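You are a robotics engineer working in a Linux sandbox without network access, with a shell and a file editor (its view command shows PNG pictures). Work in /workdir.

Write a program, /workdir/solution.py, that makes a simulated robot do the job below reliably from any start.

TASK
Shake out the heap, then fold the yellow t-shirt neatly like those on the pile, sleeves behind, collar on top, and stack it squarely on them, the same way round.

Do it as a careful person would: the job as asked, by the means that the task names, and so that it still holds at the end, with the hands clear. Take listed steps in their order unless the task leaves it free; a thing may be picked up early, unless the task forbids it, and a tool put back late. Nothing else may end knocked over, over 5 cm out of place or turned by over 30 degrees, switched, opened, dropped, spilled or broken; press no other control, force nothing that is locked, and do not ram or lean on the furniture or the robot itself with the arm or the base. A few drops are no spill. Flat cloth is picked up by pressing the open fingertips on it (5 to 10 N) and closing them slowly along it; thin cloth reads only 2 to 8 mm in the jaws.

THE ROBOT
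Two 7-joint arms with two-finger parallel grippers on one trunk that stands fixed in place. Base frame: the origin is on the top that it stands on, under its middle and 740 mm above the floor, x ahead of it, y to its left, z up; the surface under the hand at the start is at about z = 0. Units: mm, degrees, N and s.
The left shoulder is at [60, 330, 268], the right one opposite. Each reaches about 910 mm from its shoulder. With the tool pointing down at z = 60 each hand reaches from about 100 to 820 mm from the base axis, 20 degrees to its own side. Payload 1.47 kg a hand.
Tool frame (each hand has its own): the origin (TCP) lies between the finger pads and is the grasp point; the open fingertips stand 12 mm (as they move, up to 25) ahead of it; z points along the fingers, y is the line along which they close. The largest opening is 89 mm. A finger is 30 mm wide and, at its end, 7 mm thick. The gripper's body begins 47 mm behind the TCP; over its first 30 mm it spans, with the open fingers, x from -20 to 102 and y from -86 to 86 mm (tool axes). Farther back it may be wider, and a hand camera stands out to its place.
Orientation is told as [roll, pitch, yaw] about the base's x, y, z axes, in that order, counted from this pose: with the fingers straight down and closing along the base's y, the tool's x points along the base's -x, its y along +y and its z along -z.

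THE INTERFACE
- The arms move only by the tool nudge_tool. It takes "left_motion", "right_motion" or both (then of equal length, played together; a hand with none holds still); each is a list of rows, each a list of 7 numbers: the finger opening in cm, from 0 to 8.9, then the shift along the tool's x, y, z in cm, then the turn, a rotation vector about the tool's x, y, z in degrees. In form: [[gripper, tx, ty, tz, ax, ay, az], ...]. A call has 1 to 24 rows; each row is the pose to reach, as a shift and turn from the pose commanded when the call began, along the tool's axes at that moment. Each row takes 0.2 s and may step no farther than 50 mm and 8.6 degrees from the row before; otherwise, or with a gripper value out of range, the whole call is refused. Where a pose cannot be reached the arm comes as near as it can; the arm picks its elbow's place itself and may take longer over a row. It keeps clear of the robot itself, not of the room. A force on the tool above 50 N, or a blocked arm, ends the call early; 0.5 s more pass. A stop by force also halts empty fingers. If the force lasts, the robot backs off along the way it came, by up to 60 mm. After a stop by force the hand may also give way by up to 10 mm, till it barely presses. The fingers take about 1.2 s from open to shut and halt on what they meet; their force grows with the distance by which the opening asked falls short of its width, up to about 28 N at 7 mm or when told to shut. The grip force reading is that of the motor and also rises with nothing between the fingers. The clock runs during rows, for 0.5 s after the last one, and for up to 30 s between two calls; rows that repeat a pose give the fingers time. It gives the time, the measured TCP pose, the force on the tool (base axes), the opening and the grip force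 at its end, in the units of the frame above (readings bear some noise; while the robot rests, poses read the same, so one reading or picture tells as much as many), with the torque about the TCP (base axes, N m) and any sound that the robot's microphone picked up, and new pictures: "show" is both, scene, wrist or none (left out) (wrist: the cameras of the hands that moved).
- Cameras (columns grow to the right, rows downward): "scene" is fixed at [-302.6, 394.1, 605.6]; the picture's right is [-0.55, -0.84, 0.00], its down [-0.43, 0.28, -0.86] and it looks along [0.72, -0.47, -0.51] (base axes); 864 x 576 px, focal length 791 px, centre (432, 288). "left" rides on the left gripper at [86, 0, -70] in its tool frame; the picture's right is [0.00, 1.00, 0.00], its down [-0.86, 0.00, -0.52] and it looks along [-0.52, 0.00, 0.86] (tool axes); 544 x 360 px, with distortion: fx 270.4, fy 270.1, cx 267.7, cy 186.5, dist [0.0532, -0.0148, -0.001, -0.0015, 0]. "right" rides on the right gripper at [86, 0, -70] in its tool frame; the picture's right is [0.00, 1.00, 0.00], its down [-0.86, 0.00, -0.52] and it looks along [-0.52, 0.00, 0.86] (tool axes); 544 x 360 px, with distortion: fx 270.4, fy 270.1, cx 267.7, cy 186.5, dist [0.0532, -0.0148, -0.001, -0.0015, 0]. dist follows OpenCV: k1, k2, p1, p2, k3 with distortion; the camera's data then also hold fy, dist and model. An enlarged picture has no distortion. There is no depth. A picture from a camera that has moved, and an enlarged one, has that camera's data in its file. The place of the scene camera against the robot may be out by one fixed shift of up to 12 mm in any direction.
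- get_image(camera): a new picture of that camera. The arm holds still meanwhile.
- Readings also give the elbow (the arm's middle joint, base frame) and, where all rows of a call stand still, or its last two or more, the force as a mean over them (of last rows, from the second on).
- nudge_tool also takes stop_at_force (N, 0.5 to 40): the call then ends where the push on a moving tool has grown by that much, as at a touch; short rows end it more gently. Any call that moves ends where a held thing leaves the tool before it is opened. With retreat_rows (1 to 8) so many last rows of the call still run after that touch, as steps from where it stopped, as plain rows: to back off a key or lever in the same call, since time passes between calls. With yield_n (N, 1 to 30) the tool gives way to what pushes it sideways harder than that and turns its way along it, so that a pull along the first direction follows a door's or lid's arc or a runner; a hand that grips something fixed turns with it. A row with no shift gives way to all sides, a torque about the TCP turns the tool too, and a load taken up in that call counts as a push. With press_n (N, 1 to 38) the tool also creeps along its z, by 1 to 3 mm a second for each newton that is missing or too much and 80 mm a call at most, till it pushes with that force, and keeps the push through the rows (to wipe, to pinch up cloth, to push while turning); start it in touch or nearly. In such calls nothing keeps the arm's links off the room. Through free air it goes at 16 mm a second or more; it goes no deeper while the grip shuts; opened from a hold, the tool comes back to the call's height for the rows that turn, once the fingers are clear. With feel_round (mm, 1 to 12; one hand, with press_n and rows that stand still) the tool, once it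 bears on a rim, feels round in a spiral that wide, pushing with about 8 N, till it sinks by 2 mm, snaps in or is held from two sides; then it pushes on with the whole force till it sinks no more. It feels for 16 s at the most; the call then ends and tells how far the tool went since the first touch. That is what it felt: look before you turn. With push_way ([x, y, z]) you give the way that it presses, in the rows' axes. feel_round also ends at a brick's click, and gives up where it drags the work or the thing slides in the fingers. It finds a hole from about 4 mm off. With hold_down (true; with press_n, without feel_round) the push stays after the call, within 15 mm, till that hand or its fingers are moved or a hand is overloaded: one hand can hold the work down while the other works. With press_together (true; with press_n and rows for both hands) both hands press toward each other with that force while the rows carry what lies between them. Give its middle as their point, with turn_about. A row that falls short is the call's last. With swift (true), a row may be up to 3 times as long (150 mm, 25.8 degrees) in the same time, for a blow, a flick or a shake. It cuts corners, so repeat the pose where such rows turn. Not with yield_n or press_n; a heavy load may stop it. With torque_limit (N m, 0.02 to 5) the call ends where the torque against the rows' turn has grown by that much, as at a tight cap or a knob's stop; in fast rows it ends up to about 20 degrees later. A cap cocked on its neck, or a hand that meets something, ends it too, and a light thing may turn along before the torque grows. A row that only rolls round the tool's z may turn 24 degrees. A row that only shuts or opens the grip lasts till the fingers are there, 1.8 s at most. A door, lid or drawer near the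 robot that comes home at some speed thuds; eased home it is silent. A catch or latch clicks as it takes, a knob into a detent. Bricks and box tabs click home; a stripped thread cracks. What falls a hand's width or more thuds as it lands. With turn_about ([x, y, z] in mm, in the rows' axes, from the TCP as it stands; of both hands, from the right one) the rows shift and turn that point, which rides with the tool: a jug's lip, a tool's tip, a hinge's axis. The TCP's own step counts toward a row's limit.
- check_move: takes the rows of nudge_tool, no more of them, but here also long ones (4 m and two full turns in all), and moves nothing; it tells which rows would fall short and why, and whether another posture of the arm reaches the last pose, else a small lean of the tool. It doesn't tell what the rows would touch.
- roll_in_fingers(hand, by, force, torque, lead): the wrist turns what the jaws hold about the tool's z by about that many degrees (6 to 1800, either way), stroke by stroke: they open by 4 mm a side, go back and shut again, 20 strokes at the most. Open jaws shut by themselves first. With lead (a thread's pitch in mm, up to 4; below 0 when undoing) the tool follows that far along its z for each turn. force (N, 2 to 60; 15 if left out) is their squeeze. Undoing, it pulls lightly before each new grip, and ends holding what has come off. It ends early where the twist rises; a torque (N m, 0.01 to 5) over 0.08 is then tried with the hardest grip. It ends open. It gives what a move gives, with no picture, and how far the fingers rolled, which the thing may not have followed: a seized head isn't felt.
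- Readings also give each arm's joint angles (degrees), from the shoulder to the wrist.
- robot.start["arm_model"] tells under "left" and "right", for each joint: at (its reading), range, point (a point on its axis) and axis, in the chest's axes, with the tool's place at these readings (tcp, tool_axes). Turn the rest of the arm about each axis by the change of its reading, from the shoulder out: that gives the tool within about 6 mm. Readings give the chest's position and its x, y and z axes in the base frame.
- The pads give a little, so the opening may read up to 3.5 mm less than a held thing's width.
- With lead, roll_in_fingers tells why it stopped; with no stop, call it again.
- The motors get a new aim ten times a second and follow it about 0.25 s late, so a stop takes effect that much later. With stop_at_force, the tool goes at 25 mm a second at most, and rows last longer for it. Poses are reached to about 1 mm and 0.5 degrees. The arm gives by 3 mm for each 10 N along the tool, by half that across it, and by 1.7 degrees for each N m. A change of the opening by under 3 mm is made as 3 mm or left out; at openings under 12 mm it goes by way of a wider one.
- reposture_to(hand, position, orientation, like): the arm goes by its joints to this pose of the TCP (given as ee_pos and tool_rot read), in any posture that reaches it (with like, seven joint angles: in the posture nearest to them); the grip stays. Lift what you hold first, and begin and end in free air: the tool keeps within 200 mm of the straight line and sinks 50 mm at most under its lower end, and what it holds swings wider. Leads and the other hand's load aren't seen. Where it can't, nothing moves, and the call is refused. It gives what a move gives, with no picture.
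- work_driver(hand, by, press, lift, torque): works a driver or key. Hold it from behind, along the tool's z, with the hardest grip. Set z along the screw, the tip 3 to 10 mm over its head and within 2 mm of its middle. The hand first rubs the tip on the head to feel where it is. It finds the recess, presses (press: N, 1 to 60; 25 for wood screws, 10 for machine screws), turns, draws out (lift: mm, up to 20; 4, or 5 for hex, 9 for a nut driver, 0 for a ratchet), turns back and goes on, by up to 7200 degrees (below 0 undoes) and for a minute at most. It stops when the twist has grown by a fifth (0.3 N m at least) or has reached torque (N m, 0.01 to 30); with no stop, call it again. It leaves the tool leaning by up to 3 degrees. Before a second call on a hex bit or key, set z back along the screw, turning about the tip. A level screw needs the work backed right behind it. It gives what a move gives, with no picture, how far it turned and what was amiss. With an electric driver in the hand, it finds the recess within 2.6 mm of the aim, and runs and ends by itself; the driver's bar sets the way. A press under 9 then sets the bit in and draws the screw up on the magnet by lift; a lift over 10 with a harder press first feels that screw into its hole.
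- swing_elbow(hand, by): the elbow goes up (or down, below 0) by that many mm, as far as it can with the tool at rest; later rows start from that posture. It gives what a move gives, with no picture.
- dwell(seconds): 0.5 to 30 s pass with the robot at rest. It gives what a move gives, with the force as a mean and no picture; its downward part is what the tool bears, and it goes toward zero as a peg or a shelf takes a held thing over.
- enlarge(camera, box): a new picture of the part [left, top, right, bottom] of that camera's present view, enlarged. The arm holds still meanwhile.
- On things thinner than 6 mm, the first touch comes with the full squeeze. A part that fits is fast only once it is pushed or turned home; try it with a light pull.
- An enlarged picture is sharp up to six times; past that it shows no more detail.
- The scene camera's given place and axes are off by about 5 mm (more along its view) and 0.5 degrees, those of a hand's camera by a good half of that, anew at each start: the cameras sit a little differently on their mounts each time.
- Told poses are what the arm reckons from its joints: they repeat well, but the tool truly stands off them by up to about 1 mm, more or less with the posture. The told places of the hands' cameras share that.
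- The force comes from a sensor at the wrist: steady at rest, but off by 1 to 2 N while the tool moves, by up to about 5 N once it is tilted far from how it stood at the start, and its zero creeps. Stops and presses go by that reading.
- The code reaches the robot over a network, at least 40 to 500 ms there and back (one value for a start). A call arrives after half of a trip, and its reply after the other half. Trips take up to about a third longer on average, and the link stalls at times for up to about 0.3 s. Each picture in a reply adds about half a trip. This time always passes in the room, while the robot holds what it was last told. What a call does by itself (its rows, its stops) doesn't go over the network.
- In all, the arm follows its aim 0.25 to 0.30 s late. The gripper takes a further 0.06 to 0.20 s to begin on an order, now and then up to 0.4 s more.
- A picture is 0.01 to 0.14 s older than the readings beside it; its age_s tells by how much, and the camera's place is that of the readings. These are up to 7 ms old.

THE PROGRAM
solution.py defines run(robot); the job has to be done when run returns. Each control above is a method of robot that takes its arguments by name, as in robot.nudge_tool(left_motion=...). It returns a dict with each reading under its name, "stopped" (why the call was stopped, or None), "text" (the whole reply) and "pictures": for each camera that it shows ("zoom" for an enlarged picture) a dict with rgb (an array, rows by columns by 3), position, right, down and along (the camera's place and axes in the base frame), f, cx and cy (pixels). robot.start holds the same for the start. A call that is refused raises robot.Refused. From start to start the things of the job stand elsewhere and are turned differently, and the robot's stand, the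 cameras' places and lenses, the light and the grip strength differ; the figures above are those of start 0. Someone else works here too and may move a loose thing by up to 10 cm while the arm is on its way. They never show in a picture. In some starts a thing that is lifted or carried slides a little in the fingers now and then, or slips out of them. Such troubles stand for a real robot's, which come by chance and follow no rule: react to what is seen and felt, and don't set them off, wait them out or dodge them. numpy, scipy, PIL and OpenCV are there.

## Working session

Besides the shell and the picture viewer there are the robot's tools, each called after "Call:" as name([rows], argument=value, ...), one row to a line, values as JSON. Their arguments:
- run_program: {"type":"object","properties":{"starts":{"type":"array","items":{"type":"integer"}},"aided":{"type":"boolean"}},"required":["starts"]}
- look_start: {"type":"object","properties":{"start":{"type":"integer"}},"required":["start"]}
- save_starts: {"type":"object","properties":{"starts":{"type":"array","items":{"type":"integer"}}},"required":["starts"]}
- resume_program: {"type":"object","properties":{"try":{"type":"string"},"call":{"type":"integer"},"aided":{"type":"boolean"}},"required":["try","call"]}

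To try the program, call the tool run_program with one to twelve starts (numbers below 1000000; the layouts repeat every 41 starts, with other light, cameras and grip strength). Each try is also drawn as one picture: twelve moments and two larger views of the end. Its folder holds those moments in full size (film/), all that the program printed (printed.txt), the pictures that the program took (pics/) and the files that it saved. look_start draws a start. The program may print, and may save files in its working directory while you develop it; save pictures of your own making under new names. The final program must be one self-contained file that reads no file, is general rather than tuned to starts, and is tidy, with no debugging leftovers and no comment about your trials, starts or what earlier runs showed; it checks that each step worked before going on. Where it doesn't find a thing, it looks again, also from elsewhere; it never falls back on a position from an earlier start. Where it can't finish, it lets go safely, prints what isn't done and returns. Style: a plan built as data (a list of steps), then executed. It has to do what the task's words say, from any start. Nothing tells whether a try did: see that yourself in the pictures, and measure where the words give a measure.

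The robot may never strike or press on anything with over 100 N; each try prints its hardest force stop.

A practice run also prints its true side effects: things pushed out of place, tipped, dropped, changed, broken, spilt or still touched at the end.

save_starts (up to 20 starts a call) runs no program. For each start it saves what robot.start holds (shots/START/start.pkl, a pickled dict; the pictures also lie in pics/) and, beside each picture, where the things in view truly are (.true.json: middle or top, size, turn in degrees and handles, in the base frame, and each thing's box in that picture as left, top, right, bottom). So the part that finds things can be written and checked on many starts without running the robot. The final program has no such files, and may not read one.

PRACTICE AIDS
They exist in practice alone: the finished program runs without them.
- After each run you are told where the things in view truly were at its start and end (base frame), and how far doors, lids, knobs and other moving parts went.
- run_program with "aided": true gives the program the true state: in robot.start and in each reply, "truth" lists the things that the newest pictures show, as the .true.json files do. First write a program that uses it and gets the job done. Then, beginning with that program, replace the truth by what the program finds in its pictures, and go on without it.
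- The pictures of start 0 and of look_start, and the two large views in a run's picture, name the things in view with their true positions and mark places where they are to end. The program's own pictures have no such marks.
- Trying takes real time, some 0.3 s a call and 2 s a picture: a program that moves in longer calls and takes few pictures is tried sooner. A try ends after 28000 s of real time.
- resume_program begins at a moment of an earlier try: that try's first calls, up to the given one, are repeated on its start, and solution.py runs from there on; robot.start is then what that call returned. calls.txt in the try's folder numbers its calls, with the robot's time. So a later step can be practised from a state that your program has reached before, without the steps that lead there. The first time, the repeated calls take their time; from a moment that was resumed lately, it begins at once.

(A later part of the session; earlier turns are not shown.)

```bash
cd /workdir && ls runs | grep 039 && python dev/ends.py runs/039_* ; grep -E "STACK|PACKET|PRINT|LEFT|why" runs/039_*/log.txt | cut -c1-220
```

```text
039_start11
039_start13
039_start17
039_start18
039_start2
039_start20
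039_start22
039_start27
039_start5
039_start6
039_start7
039_start8
039_start11 packet [222.6, -11.3] -0.6 212.8 184.6
   stack collar end [[-106, -100], [-116, 83]] fold end [[95, -84], [96, 93]] neck [-92, 17] z53 top 76.0 low [-19, 6] -1
   push  collar end [[-107, -101], [-120, 81]] fold end [[95, -84], [94, 93]] neck [-94, 16] z52 top 75.0 low [-1, 0] -1
039_start13 packet [216.4, -4.4] 0.8 206.1 171.3
   stack collar end [[-80, -87], [-94, 80]] fold end [[115, -90], [113, 85]] neck [-86, 1] z43 top 85.0 low [-5, -4] -4
   push  collar end [[-81, -90], [-97, 75]] fold end [[118, -93], [113, 82]] neck [-89, -4] z43 top 84.0 low [-3, 1] -1
039_start17 packet [207.5, -0.0] -0.6 216.1 177.9
   stack collar end [[-96, -78], [-83, 112]] fold end [[99, -85], [103, 92]] neck [-89, -1] z47 top 78.0 low [-7, 3] -3
   push  collar end [[-98, -76], [-89, 107]] fold end [[100, -83], [104, 92]] neck [-91, 0] z47 top 78.0 low [-7, 1] -1
039_start18 packet [213.9, -19.1] 2.7 213.6 180.6
   stack collar end [[-100, -78], [-93, 99]] fold end [[106, -85], [108, 89]] neck [-86, -4] z48 top 74.0 low [-6, 3] -2
   push  collar end [[-102, -79], [-93, 98]] fold end [[106, -87], [108, 87]] neck [-88, -5] z47 top 74.0 low [-6, 7] -1
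039_start2 packet [221.0, -7.8] -0.2 207.0 185.3
   stack collar end [[-76, -105], [-94, 102]] fold end [[115, -90], [112, 86]] neck [-98, 21] z43 top 78.0 low [-4, -3] -4
   push  collar end [[-77, -102], [-91, 105]] fold end [[113, -94], [119, 86]] neck [-98, 25] z43 top 78.0 low [-1, -1] -1
039_start20 packet [212.2, 2.5] -0.6 211.2 176.5
   stack collar end [[-76, -83], [-83, 87]] fold end [[119, -86], [115, 89]] neck [-88, 5] z43 top 80.0 low [-9, -2] 357
   push  collar end [[-76, -86], [-84, 84]] fold end [[122, -88], [117, 87]] neck [-90, 2] z43 top 80.0 low [-11, -5] -1
039_start22 packet [217.1, 0.0] 0.4 211.6 186.2
   stack collar end [[-69, -109], [-99, 61]] fold end [[120, -82], [112, 93]] neck [-93, -27] z43 top 79.0 low [-5, -1] -4
   push  collar end [[-68, -113], [-100, 58]] fold end [[122, -85], [115, 90]] neck [-95, -30] z43 top 78.0 low [-3, 0] 0
039_start27 packet [218.8, -8.6] 1.4 205.4 185.5
   stack collar end [[-75, -102], [-102, 87]] fold end [[96, -93], [101, 92]] neck [-95, 13] z49 top 75.0 low [-10, 6] -2
   push  collar end [[-79, -99], [-106, 91]] fold end [[93, -89], [102, 96]] neck [-98, 18] z48 top 74.0 low [-4, 5] -2
039_start5 packet [349.8, 0.1] 0.9 437.2 181.2

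039_start6 packet [220.3, 16.9] -3.3 207.9 173.9
   stack collar end [[-67, -105], [-93, 63]] fold end [[119, -71], [106, 102]] neck [-85, -27] z43 top 86.0 low [-10, -2] -2
   push  collar end [[-67, -106], [-94, 61]] fold end [[112, -82], [107, 102]] neck [-88, -29] z43 top 85.0 low [-4, 5] 0
039_start7 packet [214.2, 0.0] -2.1 214.5 184.5
   stack collar end [[-71, -88], [-75, 90]] fold end [[123, -88], [127, 92]] neck [-82, 0] z43 top 79.0 low [-6, -2] -1
   push  collar end [[-68, -89], [-72, 90]] fold end [[129, -90], [132, 90]] neck [-81, 0] z43 top 78.0 low [-3, 1] -1
039_start8 packet [220.4, 13.4] 2.1 205.8 174.3
   stack collar end [[-116, -87], [-95, 110]] fold end [[94, -86], [101, 91]] neck [-97, 13] z48 top 75.0 low [-8, 3] -3
   push  collar end [[-117, -89], [-95, 110]] fold end [[93, -89], [101, 88]] neck [-99, 11] z49 top 75.0 low [-7, -4] -2
runs/039_start11/log.txt:PACKET True 212.8 184.6 95.3
runs/039_start11/log.txt:PACKET True 212.3 184.5 95.3
runs/039_start11/log.txt:STACK [340.1, -243.0] -5.7 217.0 188.1 over 16.7
runs/039_start13/log.txt:    why [(0, 'left', 'rear', -5, [19, 13], [194, 96, 113, 270, 0, 0, 30], [24, -38, 40, 164, 31, 51, 127])]
runs/039_start13/log.txt:PRINT draw it smooth: out of reach
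runs/039_start13/log.txt:LEFT False ['spread the shirt', 'turn it face down', 'draw it smooth'] 9
runs/039_start13/log.txt:    why [(0, 'left', 'rear', 9, [19, 13], [198, 90, 113, 272, 0, 0, 30], [25, -35, 38, 163, 28, 49, 131])]
runs/039_start13/log.txt:PACKET True 206.1 171.3 96.7
runs/039_start13/log.txt:PACKET True 206.3 172.3 96.9
runs/039_start13/log.txt:STACK [348.9, 245.9] -175.2 218.6 180.2 over 9.1
runs/039_start17/log.txt:PACKET True 216.1 177.9 92.0
runs/039_start17/log.txt:PACKET True 216.5 177.2 91.6
runs/039_start17/log.txt:STACK [317.2, -242.8] -5.4 205.2 188.3 over 17.9
runs/039_start18/log.txt:PACKET True 213.6 180.6 93.5
runs/039_start18/log.txt:PACKET True 213.6 180.5 93.6
runs/039_start18/log.txt:STACK [318.9, -236.2] -5.6 206.3 186.9 over 16.8
runs/039_start2/log.txt:    why [(0, 'right', 'rear', -4, [22, 13], [186, -119, 150, -271, 6, 0, 30], [30, -42, 24, 162, 23, 63, 128])]
runs/039_start2/log.txt:PRINT draw it smooth: out of reach
runs/039_start2/log.txt:LEFT False ['fold one side in', 'fold the other side in', 'fold it in half'] 6
runs/039_start2/log.txt:    why [(0, 'left', 'front', -8, [26, 6], [555, 62, 35, 267, 6, 0, 40], [37, 36, -11, 99, 11, 51, 107]), (0, 'right', 'front', -6, [26, 6], [554, -78, 35, -273, 6, 0, 40], [34, 35, -9, 102, 11, 5
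runs/039_start2/log.txt:PRINT fold it in half: out of reach
runs/039_start2/log.txt:LEFT False ['fold it in half', 'push the pile near', 'stack the shirt'] 4
runs/039_start2/log.txt:    why [(0, 'left', 'front', -10, [26, 6], [557, 63, 35, 267, 6, 0, 40], [36, 36, -10, 99, 11, 51, 107]), (0, 'right', 'front', -6, [26, 6], [554, -77, 35, -273, 6, 0, 40], [35, 35, -10, 102, 11,
runs/039_start2/log.txt:PRINT fold it in half: out of reach
runs/039_start2/log.txt:LEFT True ['shake out the heap', 'spread the shirt', 'turn it face down'] 10
runs/039_start2/log.txt:PRINT spread the shirt: it has not come out right
runs/039_start2/log.txt:LEFT False ['shake out the heap', 'spread the shirt', 'turn it face down'] 10
runs/039_start2/log.txt:PRINT shake out the heap: it has not come out right
runs/039_start2/log.txt:LEFT False ['shake out the heap', 'spread the shirt', 'turn it face down'] 10
runs/039_start2/log.txt:PACKET True 207.0 185.3 96.6
runs/039_start2/log.txt:PACKET True 206.8 185.1 96.9
runs/039_start2/log.txt:STACK [359.3, 255.1] -176.5 226.7 199.0 over 16.6
runs/039_start20/log.txt:PACKET True 211.2 176.5 96.4
runs/039_start20/log.txt:PACKET True 210.6 175.9 96.5
runs/039_start20/log.txt:STACK [351.0, 245.5] -178.2 225.1 177.9 over 13.6
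runs/039_start22/log.txt:    why [(0, 'left', 'rear', 8, [19, 13], [180, 97, 113, 272, 0, 0, 30], [33, -37, 34, 166, 26, 50, 135])]
runs/039_start22/log.txt:PACKET True 211.6 186.2 93.8
runs/039_start22/log.txt:PACKET True 211.7 188.1 93.5
runs/039_start22/log.txt:STACK [356.6, 254.3] -169.7 228.9 194.5 over 19.3
runs/039_start27/log.txt:PACKET True 205.4 185.5 92.3
runs/039_start27/log.txt:PACKET True 205.4 184.4 92.5
runs/039_start27/log.txt:STACK [321.6, -248.6] -6.7 213.1 194.6 over 21.0
runs/039_start5/log.txt:    why [(0, 'left', 'rear', -2, [22, 13], [191, 123, 150, 270, 6, 0, 30], [30, -41, 23, 162, 22, 63, 126])]
runs/039_start5/log.txt:PRINT draw it smooth: out of reach
runs/039_start5/log.txt:LEFT False ['fold one side in', 'fold the other side in', 'fold it in half'] 6
runs/039_start5/log.txt:    why [(0, 'arms', 7, [29, 11, 6], [[271, 12, 137, -181, 0, 0, 36], [533, -26, 123, -1, 0, 0, 36]])]
runs/039_start5/log.txt:    why [(0, 'left', 'front', -12, [26, 6], [559, 70, 35, 268, 6, 0, 40], [40, 37, -16, 99, 15, 52, 105]), (0, 'right', 'front', -10, [26, 6], [557, -70, 35, -272, 6, 0, 40], [28, 35, -2, 100, 5, 
runs/039_start5/log.txt:PRINT fold it in half: out of reach
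runs/039_start5/log.txt:LEFT False ['fold it in half', 'push the pile near', 'stack the shirt'] 4
runs/039_start5/log.txt:    why [(0, 'left', 'front', -13, [25, 6], [560, 71, 77, 269, 6, 0, 40], [41, 33, -17, 98, 14, 57, 106]), (0, 'right', 'front', -9, [26, 6], [557, -69, 35, -271, 6, 0, 40], [40, 36, -15, 100, 15,
runs/039_start5/log.txt:PRINT fold it in half: out of reach
runs/039_start5/log.txt:LEFT True ['shake out the heap', 'spread the shirt', 'turn it face down'] 10
runs/039_start5/log.txt:PRINT spread the shirt: it has not come out right
runs/039_start5/log.txt:LEFT False ['spread the shirt', 'turn it face down', 'draw it smooth'] 9
runs/039_start5/log.txt:    why [(0, 'arms', 1, [11, 0, 0], [[120, 117, 69, 87, 0, -2, 0], [113, -115, 69, -93, 0, 2, 0]])]
runs/039_start5/log.txt:PRINT spread the shirt: it has not come out right
runs/039_start5/log.txt:LEFT True ['shake out the heap', 'spread the shirt', 'turn it face down'] 10
runs/039_start5/log.txt:PRINT shake out the heap: it has not come out right
runs/039_start5/log.txt:LEFT False ['shake out the heap', 'spread the shirt', 'turn it face down'] 10
runs/039_start5/log.txt:PRINT shake out the heap: it has not come out right
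runs/039_start5/log.txt:LEFT True ['shake out the heap', 'spread the shirt', 'turn it face down'] 10
runs/039_start5/log.txt:PRINT spread the shirt: it has not come out right
runs/039_start5/log.txt:LEFT False ['spread the shirt', 'turn it face down', 'draw it smooth'] 9
runs/039_start5/log.txt:PRINT spread the shirt: it has not come out right
runs/039_start5/log.txt:LEFT True ['shake out the heap', 'spread the shirt', 'turn it face down'] 10
runs/039_start5/log.txt:PRINT shake out the heap: it has not come out right
runs/039_start5/log.txt:LEFT False ['shake out the heap', 'spread the shirt', 'turn it face down'] 10
runs/039_start5/log.txt:    why [(0, 'left', 'rear', 0, [19, 13], [178, 87, 113, 273, 0, 0, 30], [28, -37, 40, 164, 30, 51, 134])]
runs/039_start5/log.txt:PRINT draw it smooth: out of reach
runs/039_start5/log.txt:LEFT False ['fold one side in', 'fold the other side in', 'fold it in half'] 6
runs/039_start5/log.txt:    why [(0, 'left', 'front', -10, [26, 6], [558, 73, 35, 271, 6, 0, 40], [33, 36, -7, 100, 9, 50, 111]), (0, 'right', 'front', -10, [26, 6], [558, -67, 35, -269, 6, 0, 40], [39, 37, -14, 99, 14, 
runs/039_start5/log.txt:PRINT fold it in half: out of reach
runs/039_start5/log.txt:LEFT False ['fold it in half', 'push the pile near', 'stack the shirt'] 4
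runs/039_start5/log.txt:    why [(0, 'left', 'front', -9, [26, 6], [557, 73, 35, 271, 6, 0, 40], [33, 35, -7, 100, 9, 50, 111]), (0, 'right', 'front', -10, [26, 6], [558, -67, 35, -269, 6, 0, 40], [39, 37, -14, 99, 14, 5
runs/039_start5/log.txt:PRINT fold it in half: out of reach
runs/039_start5/log.txt:LEFT True ['shake out the heap', 'spread the shirt', 'turn it face down'] 10
runs/039_start5/log.txt:PRINT spread the shirt: it has not come out right
runs/039_start5/log.txt:LEFT False ['spread the shirt', 'turn it face down', 'draw it smooth'] 9
runs/039_start5/log.txt:PRINT Not done: spread the shirt
runs/039_start5/log.txt:PRINT Not done: turn it face down
runs/039_start5/log.txt:PRINT Not done: draw it smooth
runs/039_start5/log.txt:PRINT Not done: fold one side in
runs/039_start5/log.txt:PRINT Not done: fold the other side in
runs/039_start5/log.txt:PRINT Not done: fold it in half
runs/039_start5/log.txt:PRINT Not done: push the pile near
runs/039_start5/log.txt:PRINT Not done: stack the shirt
runs/039_start6/log.txt:PACKET True 207.9 173.9 94.4
runs/039_start6/log.txt:PACKET True 208.2 174.1 94.2
runs/039_start6/log.txt:STACK [346.7, 246.7] -168.4 226.9 179.9 over 12.4
runs/039_start7/log.txt:    why [(0, 'right', 'rear', 2, [22, 13], [188, -121, 150, -269, 6, 0, 30], [32, -41, 22, 162, 22, 63, 127])]
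runs/039_start7/log.txt:PACKET True 214.5 184.5 94.6
runs/039_start7/log.txt:PACKET True 216.0 184.6 93.8
runs/039_start7/log.txt:STACK [340.9, 246.7] -178.0 229.3 187.4 over 18.7
runs/039_start8/log.txt:PRINT fold it in half: stopped in row 5 (right hand): the held thing left the tool; the commanded pose is now the measured one
runs/039_start8/log.txt:LEFT False ['fold it in half', 'push the pile near', 'stack the shirt'] 4
runs/039_start8/log.txt:PRINT fold it in half: the right hand holds nothing
runs/039_start8/log.txt:LEFT True ['shake out the heap', 'spread the shirt', 'turn it face down'] 10
runs/039_start8/log.txt:PRINT spread the shirt: it has not come out right
runs/039_start8/log.txt:LEFT False ['spread the shirt', 'turn it face down', 'draw it smooth'] 9
runs/039_start8/log.txt:PRINT spread the shirt: it has not come out right
runs/039_start8/log.txt:LEFT True ['shake out the heap', 'spread the shirt', 'turn it face down'] 10
runs/039_start8/log.txt:PRINT shake out the heap: it has not come out right
runs/039_start8/log.txt:LEFT False ['shake out the heap', 'spread the shirt', 'turn it face down'] 10
runs/039_start8/log.txt:PRINT spread the shirt: it has not come out right
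runs/039_start8/log.txt:LEFT False ['spread the shirt', 'turn it face down', 'draw it smooth'] 9
runs/039_start8/log.txt:    why [(0, 'left', 'fixed', 10, [13, 0, 1], [89, 117, 27, 94, 0, -2, 40], [58, -24, 35, 177, 30, 28, -23]), (0, 'left', 'rear', -3, [18, 13], [169, 125, 216, 93, 0, -1, 0], [45, -51, 14, 157, 11
runs/039_start8/log.txt:PRINT spread the shirt: out of reach
runs/039_start8/log.txt:LEFT True ['shake out the heap', 'spread the shirt', 'turn it face down'] 10
runs/039_start8/log.txt:PRINT spread the shirt: it has not come out right
runs/039_start8/log.txt:LEFT True ['shake out the heap', 'spread the shirt', 'turn it face down'] 10
runs/039_start8/log.txt:PRINT spread the shirt: it has not come out right
runs/039_start8/log.txt:LEFT True ['shake out the heap', 'spread the shirt', 'turn it face down'] 10
runs/039_start8/log.txt:PRINT shake out the heap: it has not come out right
runs/039_start8/log.txt:LEFT False ['shake out the heap', 'spread the shirt', 'turn it face down'] 10
runs/039_start8/log.txt:PACKET True 205.8 174.3 95.7
runs/039_start8/log.txt:PACKET True 206.0 174.9 96.2
runs/039_start8/log.txt:STACK [316.5, -238.7] -4.7 223.0 189.7 over 19.6
```

```bash
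cd /workdir && wc -l src/*.py && cat src/f_folder.py src/g_job.py
```

```text
  280 src/a_arms.py
  102 src/b_vision.py
  100 src/c_shapes.py
  197 src/d_hands.py
  215 src/e_pile.py
  207 src/f_folder.py
  295 src/g_job.py
 1396 total


HANG_X = 310
SLEEVE_HANG, HEM_HANG = 410, 465

Flap = namedtuple("Flap", "edge crease landing")
Lay = namedtuple("Lay", "start end high low lean")

SLEEVE_LAYS = {1: Lay((110, 0), (480, 0), 375, 33, 0), -1: Lay((530, 0), (180, 0), 375, 33, 0)}
HEM_LAYS = {1: Lay((145, 0), (522, 0), 440, 50, 20), -1: Lay((511, 0), (116, 0), 440, 50, 20)}


def abreast(twists, middle, z, half, line=90, lean=(0, 0)):
    """Both hands holding the shirt, on a line that runs from the right one to the left one."""
    return {hand: eased(hand, Pose.at(np.add(middle, SIDE[hand] * half * heading(line)), z, twists[hand] + line, lean))
            for hand in HANDS}


def in_turn(*stations):
    return {hand: [station[hand] for station in stations] for hand in HANDS}


def lowering(twists, lay, half, line=90):
    """The stations at which a hanging shirt is drawn out on the table, the wrists leaning back over it at the end."""
    run = np.subtract(lay.end, lay.start)
    back = -lay.lean * unit(run)
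    return [abreast(twists, lay.start, lay.high + 15, half, line),
            *(abreast(twists, lay.start + 0.96 * share * run, lay.high + (lay.low + 9 - lay.high) * share, half, line,
                      back * max(2 * share - 1, 0)) for share in np.linspace(0, 1, 5)),
            abreast(twists, lay.end, lay.low, half, line, back)]


class Folder(Mover):
    """Shakes, lays, folds and carries the shirt with both hands."""

    def lifting(self, spots, closing, opening, slide=(0, 0)):
        """The stations of a pinch at these spots and just above it, and the hands' turn against their line."""
        pinches = {hand: self.pinch_pose(hand, spots[hand], closing, opening) for hand in HANDS}
        lifted = {hand: eased(hand, pose.but(xy=pose.xy + slide, z=110, grip=0)) for hand, pose in pinches.items()}
        line = wrap(angle_of(spots["left"] - spots["right"]), 90)
        return [pinches, lifted], {hand: pose.yaw - line for hand, pose in pinches.items()}

    def hang(self, spots, closing, opening, z, half, slide=(0, 0)):
        """Lifts the shirt by two spots till it hangs freely between the hands; returns their turn against their line."""
        stations, twists = self.lifting(spots, closing, opening, slide)
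        ways = self.approach([in_turn(*stations, abreast(twists, (HANG_X, 0), z, half))])
        self.pinch({hand: way[0] for hand, way in ways.items()}, slide=slide)
        self.move({hand: way[1:] for hand, way in ways.items()})
        self.check_hold(HANDS)
        return {hand: way[-1].yaw - 90 for hand, way in ways.items()}

    def shake_and_lay(self, twists, z, half, lay):
        """Shakes the hanging shirt and draws it out on the table."""
        hold = dict(self.pose)
        strokes = [(30, -50), (-30, 30), (30, -50), (-30, 30), (0, 0), (0, 0)]
        self.move({hand: [hold[hand].but(x=HANG_X + ahead, y=SIDE[hand] * half, z=z + up) for ahead, up in strokes]
                   for hand in HANDS}, step=140, swift=True)
        ways = in_turn(*lowering(twists, lay, half))
        if self.room(ways) < AMPLE_ROOM:
            for hand in HANDS:
                self.raise_elbow(hand)
        self.move(ways, step=35)
        self.check_hold(HANDS)
        self.release()

    def shake_by_sleeves(self, patch, tips, direction):
        """Hangs the shirt taut between these tips, shakes it and lays it away from the robot (1) or toward it (-1)."""
        span = tips["left"] - tips["right"]
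        spots = {hand: patch.inward(tips[hand], 24) for hand in HANDS}
        twists = self.hang(spots, across(span), 44, SLEEVE_HANG, max(125, np.linalg.norm(span) / 2 - 35))
        self.play(self.divide(in_turn(abreast(twists, (HANG_X, 0), SLEEVE_HANG, 270)), 10, 7), stop_at_force=2)
        half = (self.pose["left"].y - self.pose["right"].y) / 2 - 5
        self.shake_and_lay(twists, SLEEVE_HANG, half, SLEEVE_LAYS[direction])

    def shake_by_hem(self, patch, direction):
        """Hangs the shirt by its hem, which lies in that direction along x, and lays it flat with the hem there again."""
        toward = np.array([direction, 0.0])
        corners = hem_corners(patch, toward)
        hem = unit(corners["left"] - corners["right"])
        inward = across(hem) * -np.sign(across(hem) @ toward)
        spots = {hand: patch.edge(corners[hand] - 22 * SIDE[hand] * hem + 60 * inward, -inward) + 15 * inward
                 for hand in HANDS}
        half = np.linalg.norm(spots["left"] - spots["right"]) / 2
        twists = self.hang(spots, inward, 40, HEM_HANG, half, slide=20 * inward)
        self.shake_and_lay(twists, HEM_HANG, half + 2, HEM_LAYS[direction])

    def turn_by_sleeves(self, patch, tips):
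        """Lays the shirt down a quarter turn round; returns where each hand has left its sleeve."""
        spots = {hand: patch.inward(tips[hand], 24) for hand in HANDS}
        stations, twists = self.lifting(spots, across(tips["left"] - tips["right"]), 44)
        plans = []
        for side in (1, -1):
            lay = Lay((HANG_X + 10, -150 * side), (HANG_X, 100 * side), 340, 33, 0)
            plans.append(in_turn(*stations, abreast(twists, (HANG_X + 10, 0), 370, 165),
                                 abreast(twists, (HANG_X + 10, -75 * side), 370, 165, 90 + 45 * side),
                                 *lowering(twists, lay, 165, 90 + 90 * side)))
        ways = self.approach(plans)
        self.pinch({hand: way[0] for hand, way in ways.items()})
        self.move({hand: way[1:] for hand, way in ways.items()}, step=35)
        self.check_hold(HANDS)
        self.release()
        return {hand: way[-1].xy for hand, way in ways.items()}

    def drag(self, spots, shift):
        """Draws the cloth along the table under the fingertips, which unrolls its trailing edge."""
        opening = 30
        starts = {hand: self.pinch_pose(hand, spots[hand] + shift, shift, opening) for hand in HANDS}
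        ways = self.approach([{hand: [pose.but(xy=pose.xy - shift), pose] for hand, pose in starts.items()}])
        self.press({hand: way[0] for hand, way in ways.items()}, np.outer(np.linspace(0, 1, 7), shift), opening)
        self.release(opening)

    def fold(self, flaps, way, surface, draw=0, tilt=0):
        """Pinches two places on an edge, draws the cloth back that far and carries them that way over their creases.

        A tilt lowers the outer finger, so that it takes every layer of a thick edge.
        """
        opening, inset, sweep = 40, 12, 35
        slide = way * opening / 2

        def arc(hand, flap, splay):
            spot = flap.edge + inset * way
            first = self.pinch_pose(hand, spot, way, opening, surface)
            poses = [self.touching(spot, surface, first.yaw, first.lean + splay - tilt * way, opening)]
            radius = (flap.crease - spot - slide) @ way
            for share in np.linspace(0, 1, 7):
                xy = spot + slide + way * (radius * (1 - np.cos(np.pi * share)) - draw)
                z = surface + share * (flap.landing - surface) + (0.8 * radius + 6) * np.sin(np.pi * share)
                poses.append(self.touching(xy, z, first.yaw, eased(hand, self.touching(xy, z, first.yaw, splay)).lean))
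            return poses + [self.hover(hand, poses[-1].but(xy=poses[-1].xy + sweep * way, grip=36))]

        apart = across(way) * np.sign(across(way) @ (flaps[0].edge - flaps[1].edge))
        orders = sorted((HANDS, HANDS[::-1]), key=lambda hands: -SIDE[hands[0]] * (apart[1] - apart[0] * way[1]))
        ways = self.approach([{hand: arc(hand, flap, sign * splay * apart) for hand, flap, sign in zip(hands, flaps, (1, -1))}
                              for hands in orders for splay in (0, 12)])
        self.pinch({hand: poses[0] for hand, poses in ways.items()}, slide=slide)
        self.move({hand: poses[1 if draw else 2:-1] for hand, poses in ways.items()}, step=25)
        self.check_hold(HANDS)
        self.release(36, sweep * way)

    def carry(self, patch, packet, pile, top):
        """Scoops up the packet by its fold, lets it hang and lays it on the pile, the fold coming down last."""
        lean, opening, depth = 45, 50, 22
        half, out = packet.width / 2 - 24, packet.along
        length = packet.length + 3 - 11 * (pile.along @ out)
        turn = wrap(pile.angle - packet.angle, 0, 180)
        fold, high = packet.place(packet.length / 2), top + length + 30
        end = pile.place(length / 2 - 24, 4)
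        start = end - pile.along * (length + 12)

        def way(hand):
            def at(middle, z, turned=turn, lean=0):
                ahead = heading(packet.angle + turned)
                xy, yaw = middle + SIDE[hand] * (half + 3) * across(ahead), packet.angle + turned - 90
                pose = self.touching(xy, z, yaw, lean * ahead + 5 * SIDE[hand] * across(ahead))
                return self.touching(xy, z, yaw, eased(hand, pose).lean)

            under = patch.edge(packet.place(0, SIDE[hand] * half), out) - out * (depth + opening / 2 * np.cos(np.radians(lean)))
            scoop = self.touching(under, 2, packet.angle - 90, lean * out + 5 * SIDE[hand] * across(out), opening)
            rise = [at(fold - 20 * out, 45, 0, lean), at(fold - 40 * out, 0.7 * length, 0, 30), at(fold - 30 * out, high, 0, 18)]
            fall = [at(start + (end - start) * share, top + 14 + (length - 14) * (1 - share) * (1 + 0.3 * share))
                    for share in np.linspace(0, 1, 7)]
            off = fall[-1].but(xy=fall[-1].xy + 12 * pile.along, grip=34)
            return [scoop, *rise, at(start, high), *fall, off.raised(20), eased(hand, off.raised(100))]

        ways = self.approach([{hand: way(hand) for hand in HANDS}], breaks=[4])
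        before = {hand: poses[0].but(xy=poses[0].xy + (depth + 12) * out) for hand, poses in ways.items()}
        self.move({hand: [pose.raised(60), pose.raised(20), pose] for hand, pose in before.items()})
        self.move({hand: poses[:1] for hand, poses in ways.items()}, step=10)
        self.move({hand: [pose.but(grip=0)] for hand, pose in self.pose.items()})
        self.check_hold(HANDS)
        self.move({hand: poses[1:4] for hand, poses in ways.items()}, step=25)
        for hand in HANDS:
            self.raise_elbow(hand)
        self.check_hold(HANDS)
        self.move({hand: poses[4:-2] for hand, poses in ways.items()}, step=25)
        self.check_hold(HANDS)
        self.move({hand: [pose.but(grip=34)] for hand, pose in self.pose.items()})
        self.move({hand: poses[-2:] for hand, poses in ways.items()}, step=20)

    def gather(self, spot, side):
        """Lifts the cloth at this spot with one hand and draws it out across the bench, coming from that side."""
        hand = "left" if spot[1] > 0 else "right"
        self.stand_aside(OTHER[hand])
        plans = []
        for closing in heading(np.arange(0, 180, 45)).T:
            pinch = self.pinch_pose(hand, spot, closing, 44)
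            places = [(*spot, 200), (HANG_X, 0, 450), (420, 110 * side, 400), (220, -30 * side, 50)]
            plans.append({hand: [pinch, *(eased(hand, Pose(*place, pinch.yaw, 0, 0, 0)) for place in places)]})
        way = self.approach(plans)[hand]
        self.play(self.divide({hand: way[:1]}, 10, 7), stop_at_force=3)
        self.pinch({hand: self.pose[hand]})
        self.move({hand: way[1:]}, step=35)
        self.check_hold([hand])
        self.release()

    def let_go(self):
        """Puts down over the table whatever the hands hold, opens them and lifts them."""
        holding = [hand for hand in HANDS if not self.pose[hand].grip]
        shift = np.array([HANG_X, 0]) - np.mean([pose.xy for pose in self.pose.values()], axis=0)
        over = {hand: eased(hand, pose.but(xy=pose.xy + shift, lean=(0, 0))) for hand, pose in self.pose.items()}
        stages = [lambda: {hand: [pose.but(grip=max(pose.grip, 45))] for hand, pose in self.pose.items()},
                  lambda: {hand: [eased(hand, pose.but(z=max(pose.z, 160)))] for hand, pose in self.pose.items()}]
        if any(self.pose[hand].z > 110 for hand in holding):
            stages.insert(0, lambda: {hand: [pose, eased(hand, pose.but(z=60))] for hand, pose in over.items()})
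        for stage in stages:
            with suppress(Setback, self.robot.Refused):
                self.move(stage())


BENCH = Grid((20, 620), (-390, 390), 1.5)
ROOM = Grid((-150, 620), (-800, 800), 4)
LOOKOUTS = ((330, 110), (260, 200), (400, 280))
PILE_TOP, STACK_TOP, PILE_SIZE = 42, 62, {"length": 217, "width": 176}
STAGE_SLACK, HOME_SLACK = (45, 25, 9), (24, 24, 12)
NEAREST_X, HALF_FOLD_X = 85, 342
MOST_PUSHES, MOST_SETBACKS = 6, 14


def lookout(hand, place=LOOKOUTS[0]):
    return Pose.at((place[0], SIDE[hand] * place[1]), 440, 0, (26, 0), OPEN)


def by_hands(tips):
    return dict(zip(HANDS, sorted(tips, key=lambda tip: -tip[1])))


class Job:
    """The steps of the job, and the checks that tell whether each has worked."""

    def __init__(self, robot):
        self.hands = Folder(robot)
        self.shirt = self.frame = self.packet = self.stack = None
        self.pile = self.pile_hand = self.home = self.lane = None
        self.hem_side, self.last_corner = -1, None

    def photos(self, place):
        hands = self.hands
        for hand in HANDS:
            if abs(hands.pose[hand].y) > 350 or abs(hands.joints(hand)[0] - SHOULDER_TURN) > 110:
                hands.swing(hand, lookout(hand), hands.upright(hand, lookout(hand), SHOULDER_TURN))
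        hands.go_to({hand: lookout(hand, place) for hand in HANDS}, show="wrist")
        photos = [Photo(hands.reply["pictures"][hand]) for hand in HANDS]
        hands.square_elbows()
        return photos

    def look(self, z=3):
        """Finds the shirt on the table, from other places too if need be; it stays None if there is none."""
        self.shirt = None
        for place in LOOKOUTS:
            view = TopView(self.photos(place), BENCH, z)
            view.cloth &= ~BENCH.fill(self.pile.outline(25))
            patches = [Patch(view, mask) for mask in view.patches(12000)]
            if patches:
                self.shirt = min(patches, key=lambda patch: abs(patch.middle[1]))
                return
        raise Setback("the shirt is not to be seen")

    def pile_patch(self, place, z):
        """The pile from straight above, from a second and a third place if it does not show whole."""
        for shift in ((0, 0), (50, 30), (-40, -30)):
            view = self.hands.view_from_above(self.pile_hand, place + shift, z)
            patch = min((Patch(view, mask) for mask in view.patches(15000)), default=None,
                        key=lambda patch: np.linalg.norm(patch.middle - place))
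            if patch and patch.area > 30000 and np.linalg.norm(patch.middle - place) < 70:
                return patch
            place = patch.middle if patch else place
        raise Setback("the pile is not to be seen")

    def look_at_pile(self):
        patch = self.pile_patch(self.pile.middle, STACK_TOP if self.stack else PILE_TOP)
        block = block_around(patch, self.pile.angle)
        self.pile = (block.moved_like(self.stack.block, self.stack.pile) if self.stack else block)._replace(**PILE_SIZE)

    def find_pile(self):
        for place in LOOKOUTS:
            view = TopView(self.photos(place), ROOM, PILE_TOP)
            middles = [ROOM.places(mask).mean(0) for mask in view.patches(8000)]
            if len(middles) > 1:
                middle = max(middles, key=lambda middle: abs(middle[1]))
                self.pile_hand = "left" if middle[1] > 0 else "right"
                patch = self.pile_patch(middle, PILE_TOP)
                block = block_around(patch)
                near, far = collar_lines(patch, block)
                self.pile = block._replace(angle=block.angle + 180 * (far > near), **PILE_SIZE)
                self.lane = table_end(patch) - 55
                return

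    def pile_is_known(self):
        return self.pile is not None

    @property
    def collar_side(self):
        """The end along x at which the collar of the open shirt has to lie, to end up like the pile's."""
        return 1 if self.pile.along[0] > 0 else -1

    def shake_out(self):
        """Shakes the shirt by its farthest tips; where that has not opened it, by the corners that hung lowest."""
        self.look()
        ends = self.shirt.far_ends()
        if self.lies_flat():
            ends = list(self.sleeve_tips().values())
        elif self.last_corner is not None:
            ends = self.shirt.tip(self.last_corner - self.shirt.middle, self.last_corner), self.shirt.tip((-1, 0))
        self.last_corner = None
        self.hands.shake_by_sleeves(self.shirt, by_hands(ends), 1)
        self.hem_side, self.last_corner = -1, self.hands.pose["left" if ends[1][1] > ends[0][1] else "right"].xy
        self.look()

    def hem_shows(self):
        corners = hem_corners(self.shirt, np.array([self.hem_side, 0.0]))
        return 265 < np.linalg.norm(corners["left"] - corners["right"]) < 350

    def spread(self):
        self.last_corner = None
        self.hands.shake_by_hem(self.shirt, self.hem_side)
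        self.look()

    def lies_flat(self, folded_sides=(), slack=7):
        frame, misses = fit_outline(self.shirt, folded_sides, (90 + 90 * self.collar_side,) if folded_sides else (0, 180))
        if misses.mean() > slack or misses.max() > 4.5 * slack:
            return False
        self.frame = frame
        return True

    def sleeve_tips(self):
        return by_hands(self.shirt.tip(side * self.frame.side, self.frame.place(130, side * 200)) for side in (1, -1))

    def shows_front(self):
        return front_neckline(self.shirt, self.frame) > 0.018

    def turn(self):
        """Turns the open shirt face down with its collar at the right end."""
        face_up, collar_right = self.shows_front(), self.frame.along[0] * self.collar_side < 0
        if collar_right and not face_up:
            return
        tips = self.sleeve_tips()
        if collar_right == face_up:
            left_at = self.hands.turn_by_sleeves(self.shirt, tips)
            self.look()
            tips = {OTHER[hand]: self.shirt.tip(left_at[hand] - left_at[OTHER[hand]], left_at[hand]) for hand in HANDS}
        self.hands.shake_by_sleeves(self.shirt, tips, self.collar_side)
        self.hem_side = -self.collar_side
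        self.look()
        if self.hem_shows():
            self.spread()

    def lies_turned(self, slack=7):
        return self.lies_flat(slack=slack) and self.frame.along[0] * self.collar_side < 0 and not self.shows_front()

    def smooth(self):
        """Unrolls the hem, if that is the end to be folded over, by drawing the shirt toward the robot by its shoulders."""
        frame = self.frame
        if self.collar_side < 0 and frame.collar[0] > NEAREST_X + 15:
            self.hands.drag(by_hands(frame.place(50, v) for v in (105, -105)), (NEAREST_X - frame.collar[0]) * frame.along)
            self.look()

    def fold_side(self, side, sleeve_landing):
        frame, outward = self.frame, side * self.frame.side
        sleeve = np.clip(frame.local(self.shirt.tip(outward, frame.place(130, side * 200)))[0], 90, 150) - 15
        flaps = [Flap(self.shirt.edge(frame.place(u), outward), frame.place(u, side * (PACKET_HALF_WIDTH + bend)), landing)
                 for u, bend, landing in ((sleeve, 9, sleeve_landing), (SHIRT_LENGTH - 28, 6, 14))]
        self.hands.fold(flaps, -outward, 3)
        self.look(8)

    def fold_in_half(self):
        """Folds the far end over toward the robot, so that the collar's half has the packet's length."""
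        frame = self.frame
        way = frame.along * self.collar_side
        crease = frame.place(frame.local(self.shirt.tip(-frame.along))[0] + PACKET_LENGTH + 3 * self.collar_side)
        flaps = [Flap(self.shirt.edge(frame.place(200, v), -way), crease, 26) for v in (70, -70)]
        self.hands.fold(flaps, way, 8, np.clip(HALF_FOLD_X - crease[0], 0, 60), tilt=6)
        self.look(22)

    def is_packet(self):
        packet = self.packet = block_around(self.shirt, 0)
        return (190 < packet.length < 250 and abs(packet.width - 2 * PACKET_HALF_WIDTH) < 22
                and self.shirt.area > 0.82 * packet.length * packet.width)

    def stage(self):
        side = SIDE[self.pile_hand]
        return self.pile._replace(middle=np.multiply(STAGE, [1, side]), angle=wrap(3 * side, self.pile.angle, 180))

    def push_pile(self, goal, slack):
        """Pushes the pile toward a goal, looking after each push, till it is there or no push would help."""
        for _ in range(MOST_PUSHES):
            trip = Trip(goal, slack, max(self.lane, self.home.middle[0] + 15), not self.stack)
            end = self.pile.off(goal, slack) > 1 and self.hands.push(self.pile_hand, self.pile, trip)
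            if not end:
                return
            self.pile = end
            self.look_at_pile()

    def push_pile_near(self):
        self.look_at_pile()
        self.home = self.home or self.pile
        self.push_pile(self.stage(), STAGE_SLACK)

    def both_are_ready(self):
        return self.pile.off(self.stage(), STAGE_SLACK) < NEAR_ENOUGH and self.is_packet()

    def stack_packet(self):
        self.look(22)
        if not self.is_packet():
            raise Setback("the packet has come undone")
        self.hands.carry(self.shirt, self.packet, self.pile, PILE_TOP)
        self.look_at_stack()

    def look_at_stack(self):
        patch = self.pile_patch(self.pile.middle, STACK_TOP)
        self.stack = Stack(block_around(patch, self.pile.angle), self.pile, self.pile.gap_to(patch.rim.T).max())

    def is_stacked(self):
        return self.stack is not None and self.stack.overhang < 32

    def push_pile_back(self):
        self.look_at_pile()
        self.push_pile(self.home, HOME_SLACK)

    def pile_is_home(self):
        return self.home is None or self.pile.off(self.home, HOME_SLACK) < NEAR_ENOUGH

    def survey(self):
        """Looks for the shirt on the table, and else on the pile."""
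        with suppress(Setback, self.hands.robot.Refused):
            if not self.is_stacked():
                self.look(8)
        with suppress(Setback, self.hands.robot.Refused):
            if not (self.shirt or self.stack or self.pile_is_home()):
                self.look_at_stack()

    def gather(self):
        """Takes the shirt up wherever it lies, from the pile too, and lays it across the bench."""
        spot = self.shirt.places[self.shirt.depth(self.shirt.places).argmax()] if self.shirt else self.pile.middle
        self.stack = self.last_corner = None
        self.hands.gather(spot, -SIDE[self.pile_hand])
        self.look()

    def lies_clear(self):
        return self.pile.gap_to(self.shirt.rim.T).min() > 35


Step = namedtuple("Step", "name action check")

PUSH_NEAR = Step("push the pile near", Job.push_pile_near, Job.both_are_ready)
PUT_BACK = Step("push the pile back", Job.push_pile_back, Job.pile_is_home)
GATHER = Step("gather the shirt up", Job.gather, Job.lies_clear)
FOLD = [
    Step("shake out the heap", Job.shake_out, Job.hem_shows),
    Step("spread the shirt", Job.spread, Job.lies_flat),
    Step("turn it face down", Job.turn, Job.lies_turned),
    Step("draw it smooth", Job.smooth, partial(Job.lies_turned, slack=4.4)),
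    Step("fold one side in", partial(Job.fold_side, side=1, sleeve_landing=16), partial(Job.lies_flat, folded_sides=(1,))),
    Step("fold the other side in", partial(Job.fold_side, side=-1, sleeve_landing=28),
         partial(Job.lies_flat, folded_sides=(1, -1))),
    Step("fold it in half", Job.fold_in_half, Job.is_packet),
    PUSH_NEAR,
    Step("stack the shirt", Job.stack_packet, Job.is_stacked),
]
PLAN = [Step("find the pile", Job.find_pile, Job.pile_is_known), *FOLD, PUT_BACK]


def attempt(job, step):
    """Does a step and tells whether it has worked; if not, the hands are left empty."""
    try:
        step.action(job)
        if step.check(job):
            return True
        print(f"{step.name}: it has not come out right")
    except (Setback, job.hands.robot.Refused) as setback:
        print(f"{step.name}: {setback}")
        job.hands.let_go()
    return False


def steps_left(job, failed, stuck):
    """The plan from here on, by a fresh look at how far the job has come; when stuck, the folding begins anew."""
    if not job.pile_is_known():
        return PLAN
    job.survey()
    if job.is_stacked():
        return [PUT_BACK]
    tried = FOLD[:FOLD.index(failed) + 1] if job.shirt and failed in FOLD and not stuck else []
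    done = max((number for number, step in enumerate(tried, 1) if step.check(job)), default=0)
    if PUSH_NEAR in FOLD[done + 1:] and not job.pile_is_home():
        return [*([] if job.shirt and job.lies_clear() else [GATHER]), PUT_BACK, *PLAN[1:]]
    if failed is FOLD[0] and stuck and job.shirt and job.last_corner is None:
        return [GATHER, *PLAN[1:]]
    return PLAN[1 + done:]


def run(robot):
    job, steps, failures = Job(robot), PLAN, [None]
    while steps and len(failures) <= MOST_SETBACKS:
        if attempt(job, steps[0]):
            steps = steps[1:]
        else:
            failures.append(steps[0])
            steps = steps_left(job, steps[0], failures[-1] is failures[-2])
    if job.pile_is_home() or attempt(job, PUT_BACK):
        steps = [step for step in steps if step is not PUT_BACK]
    for step in steps:
        print("Not done:", step.name)
```

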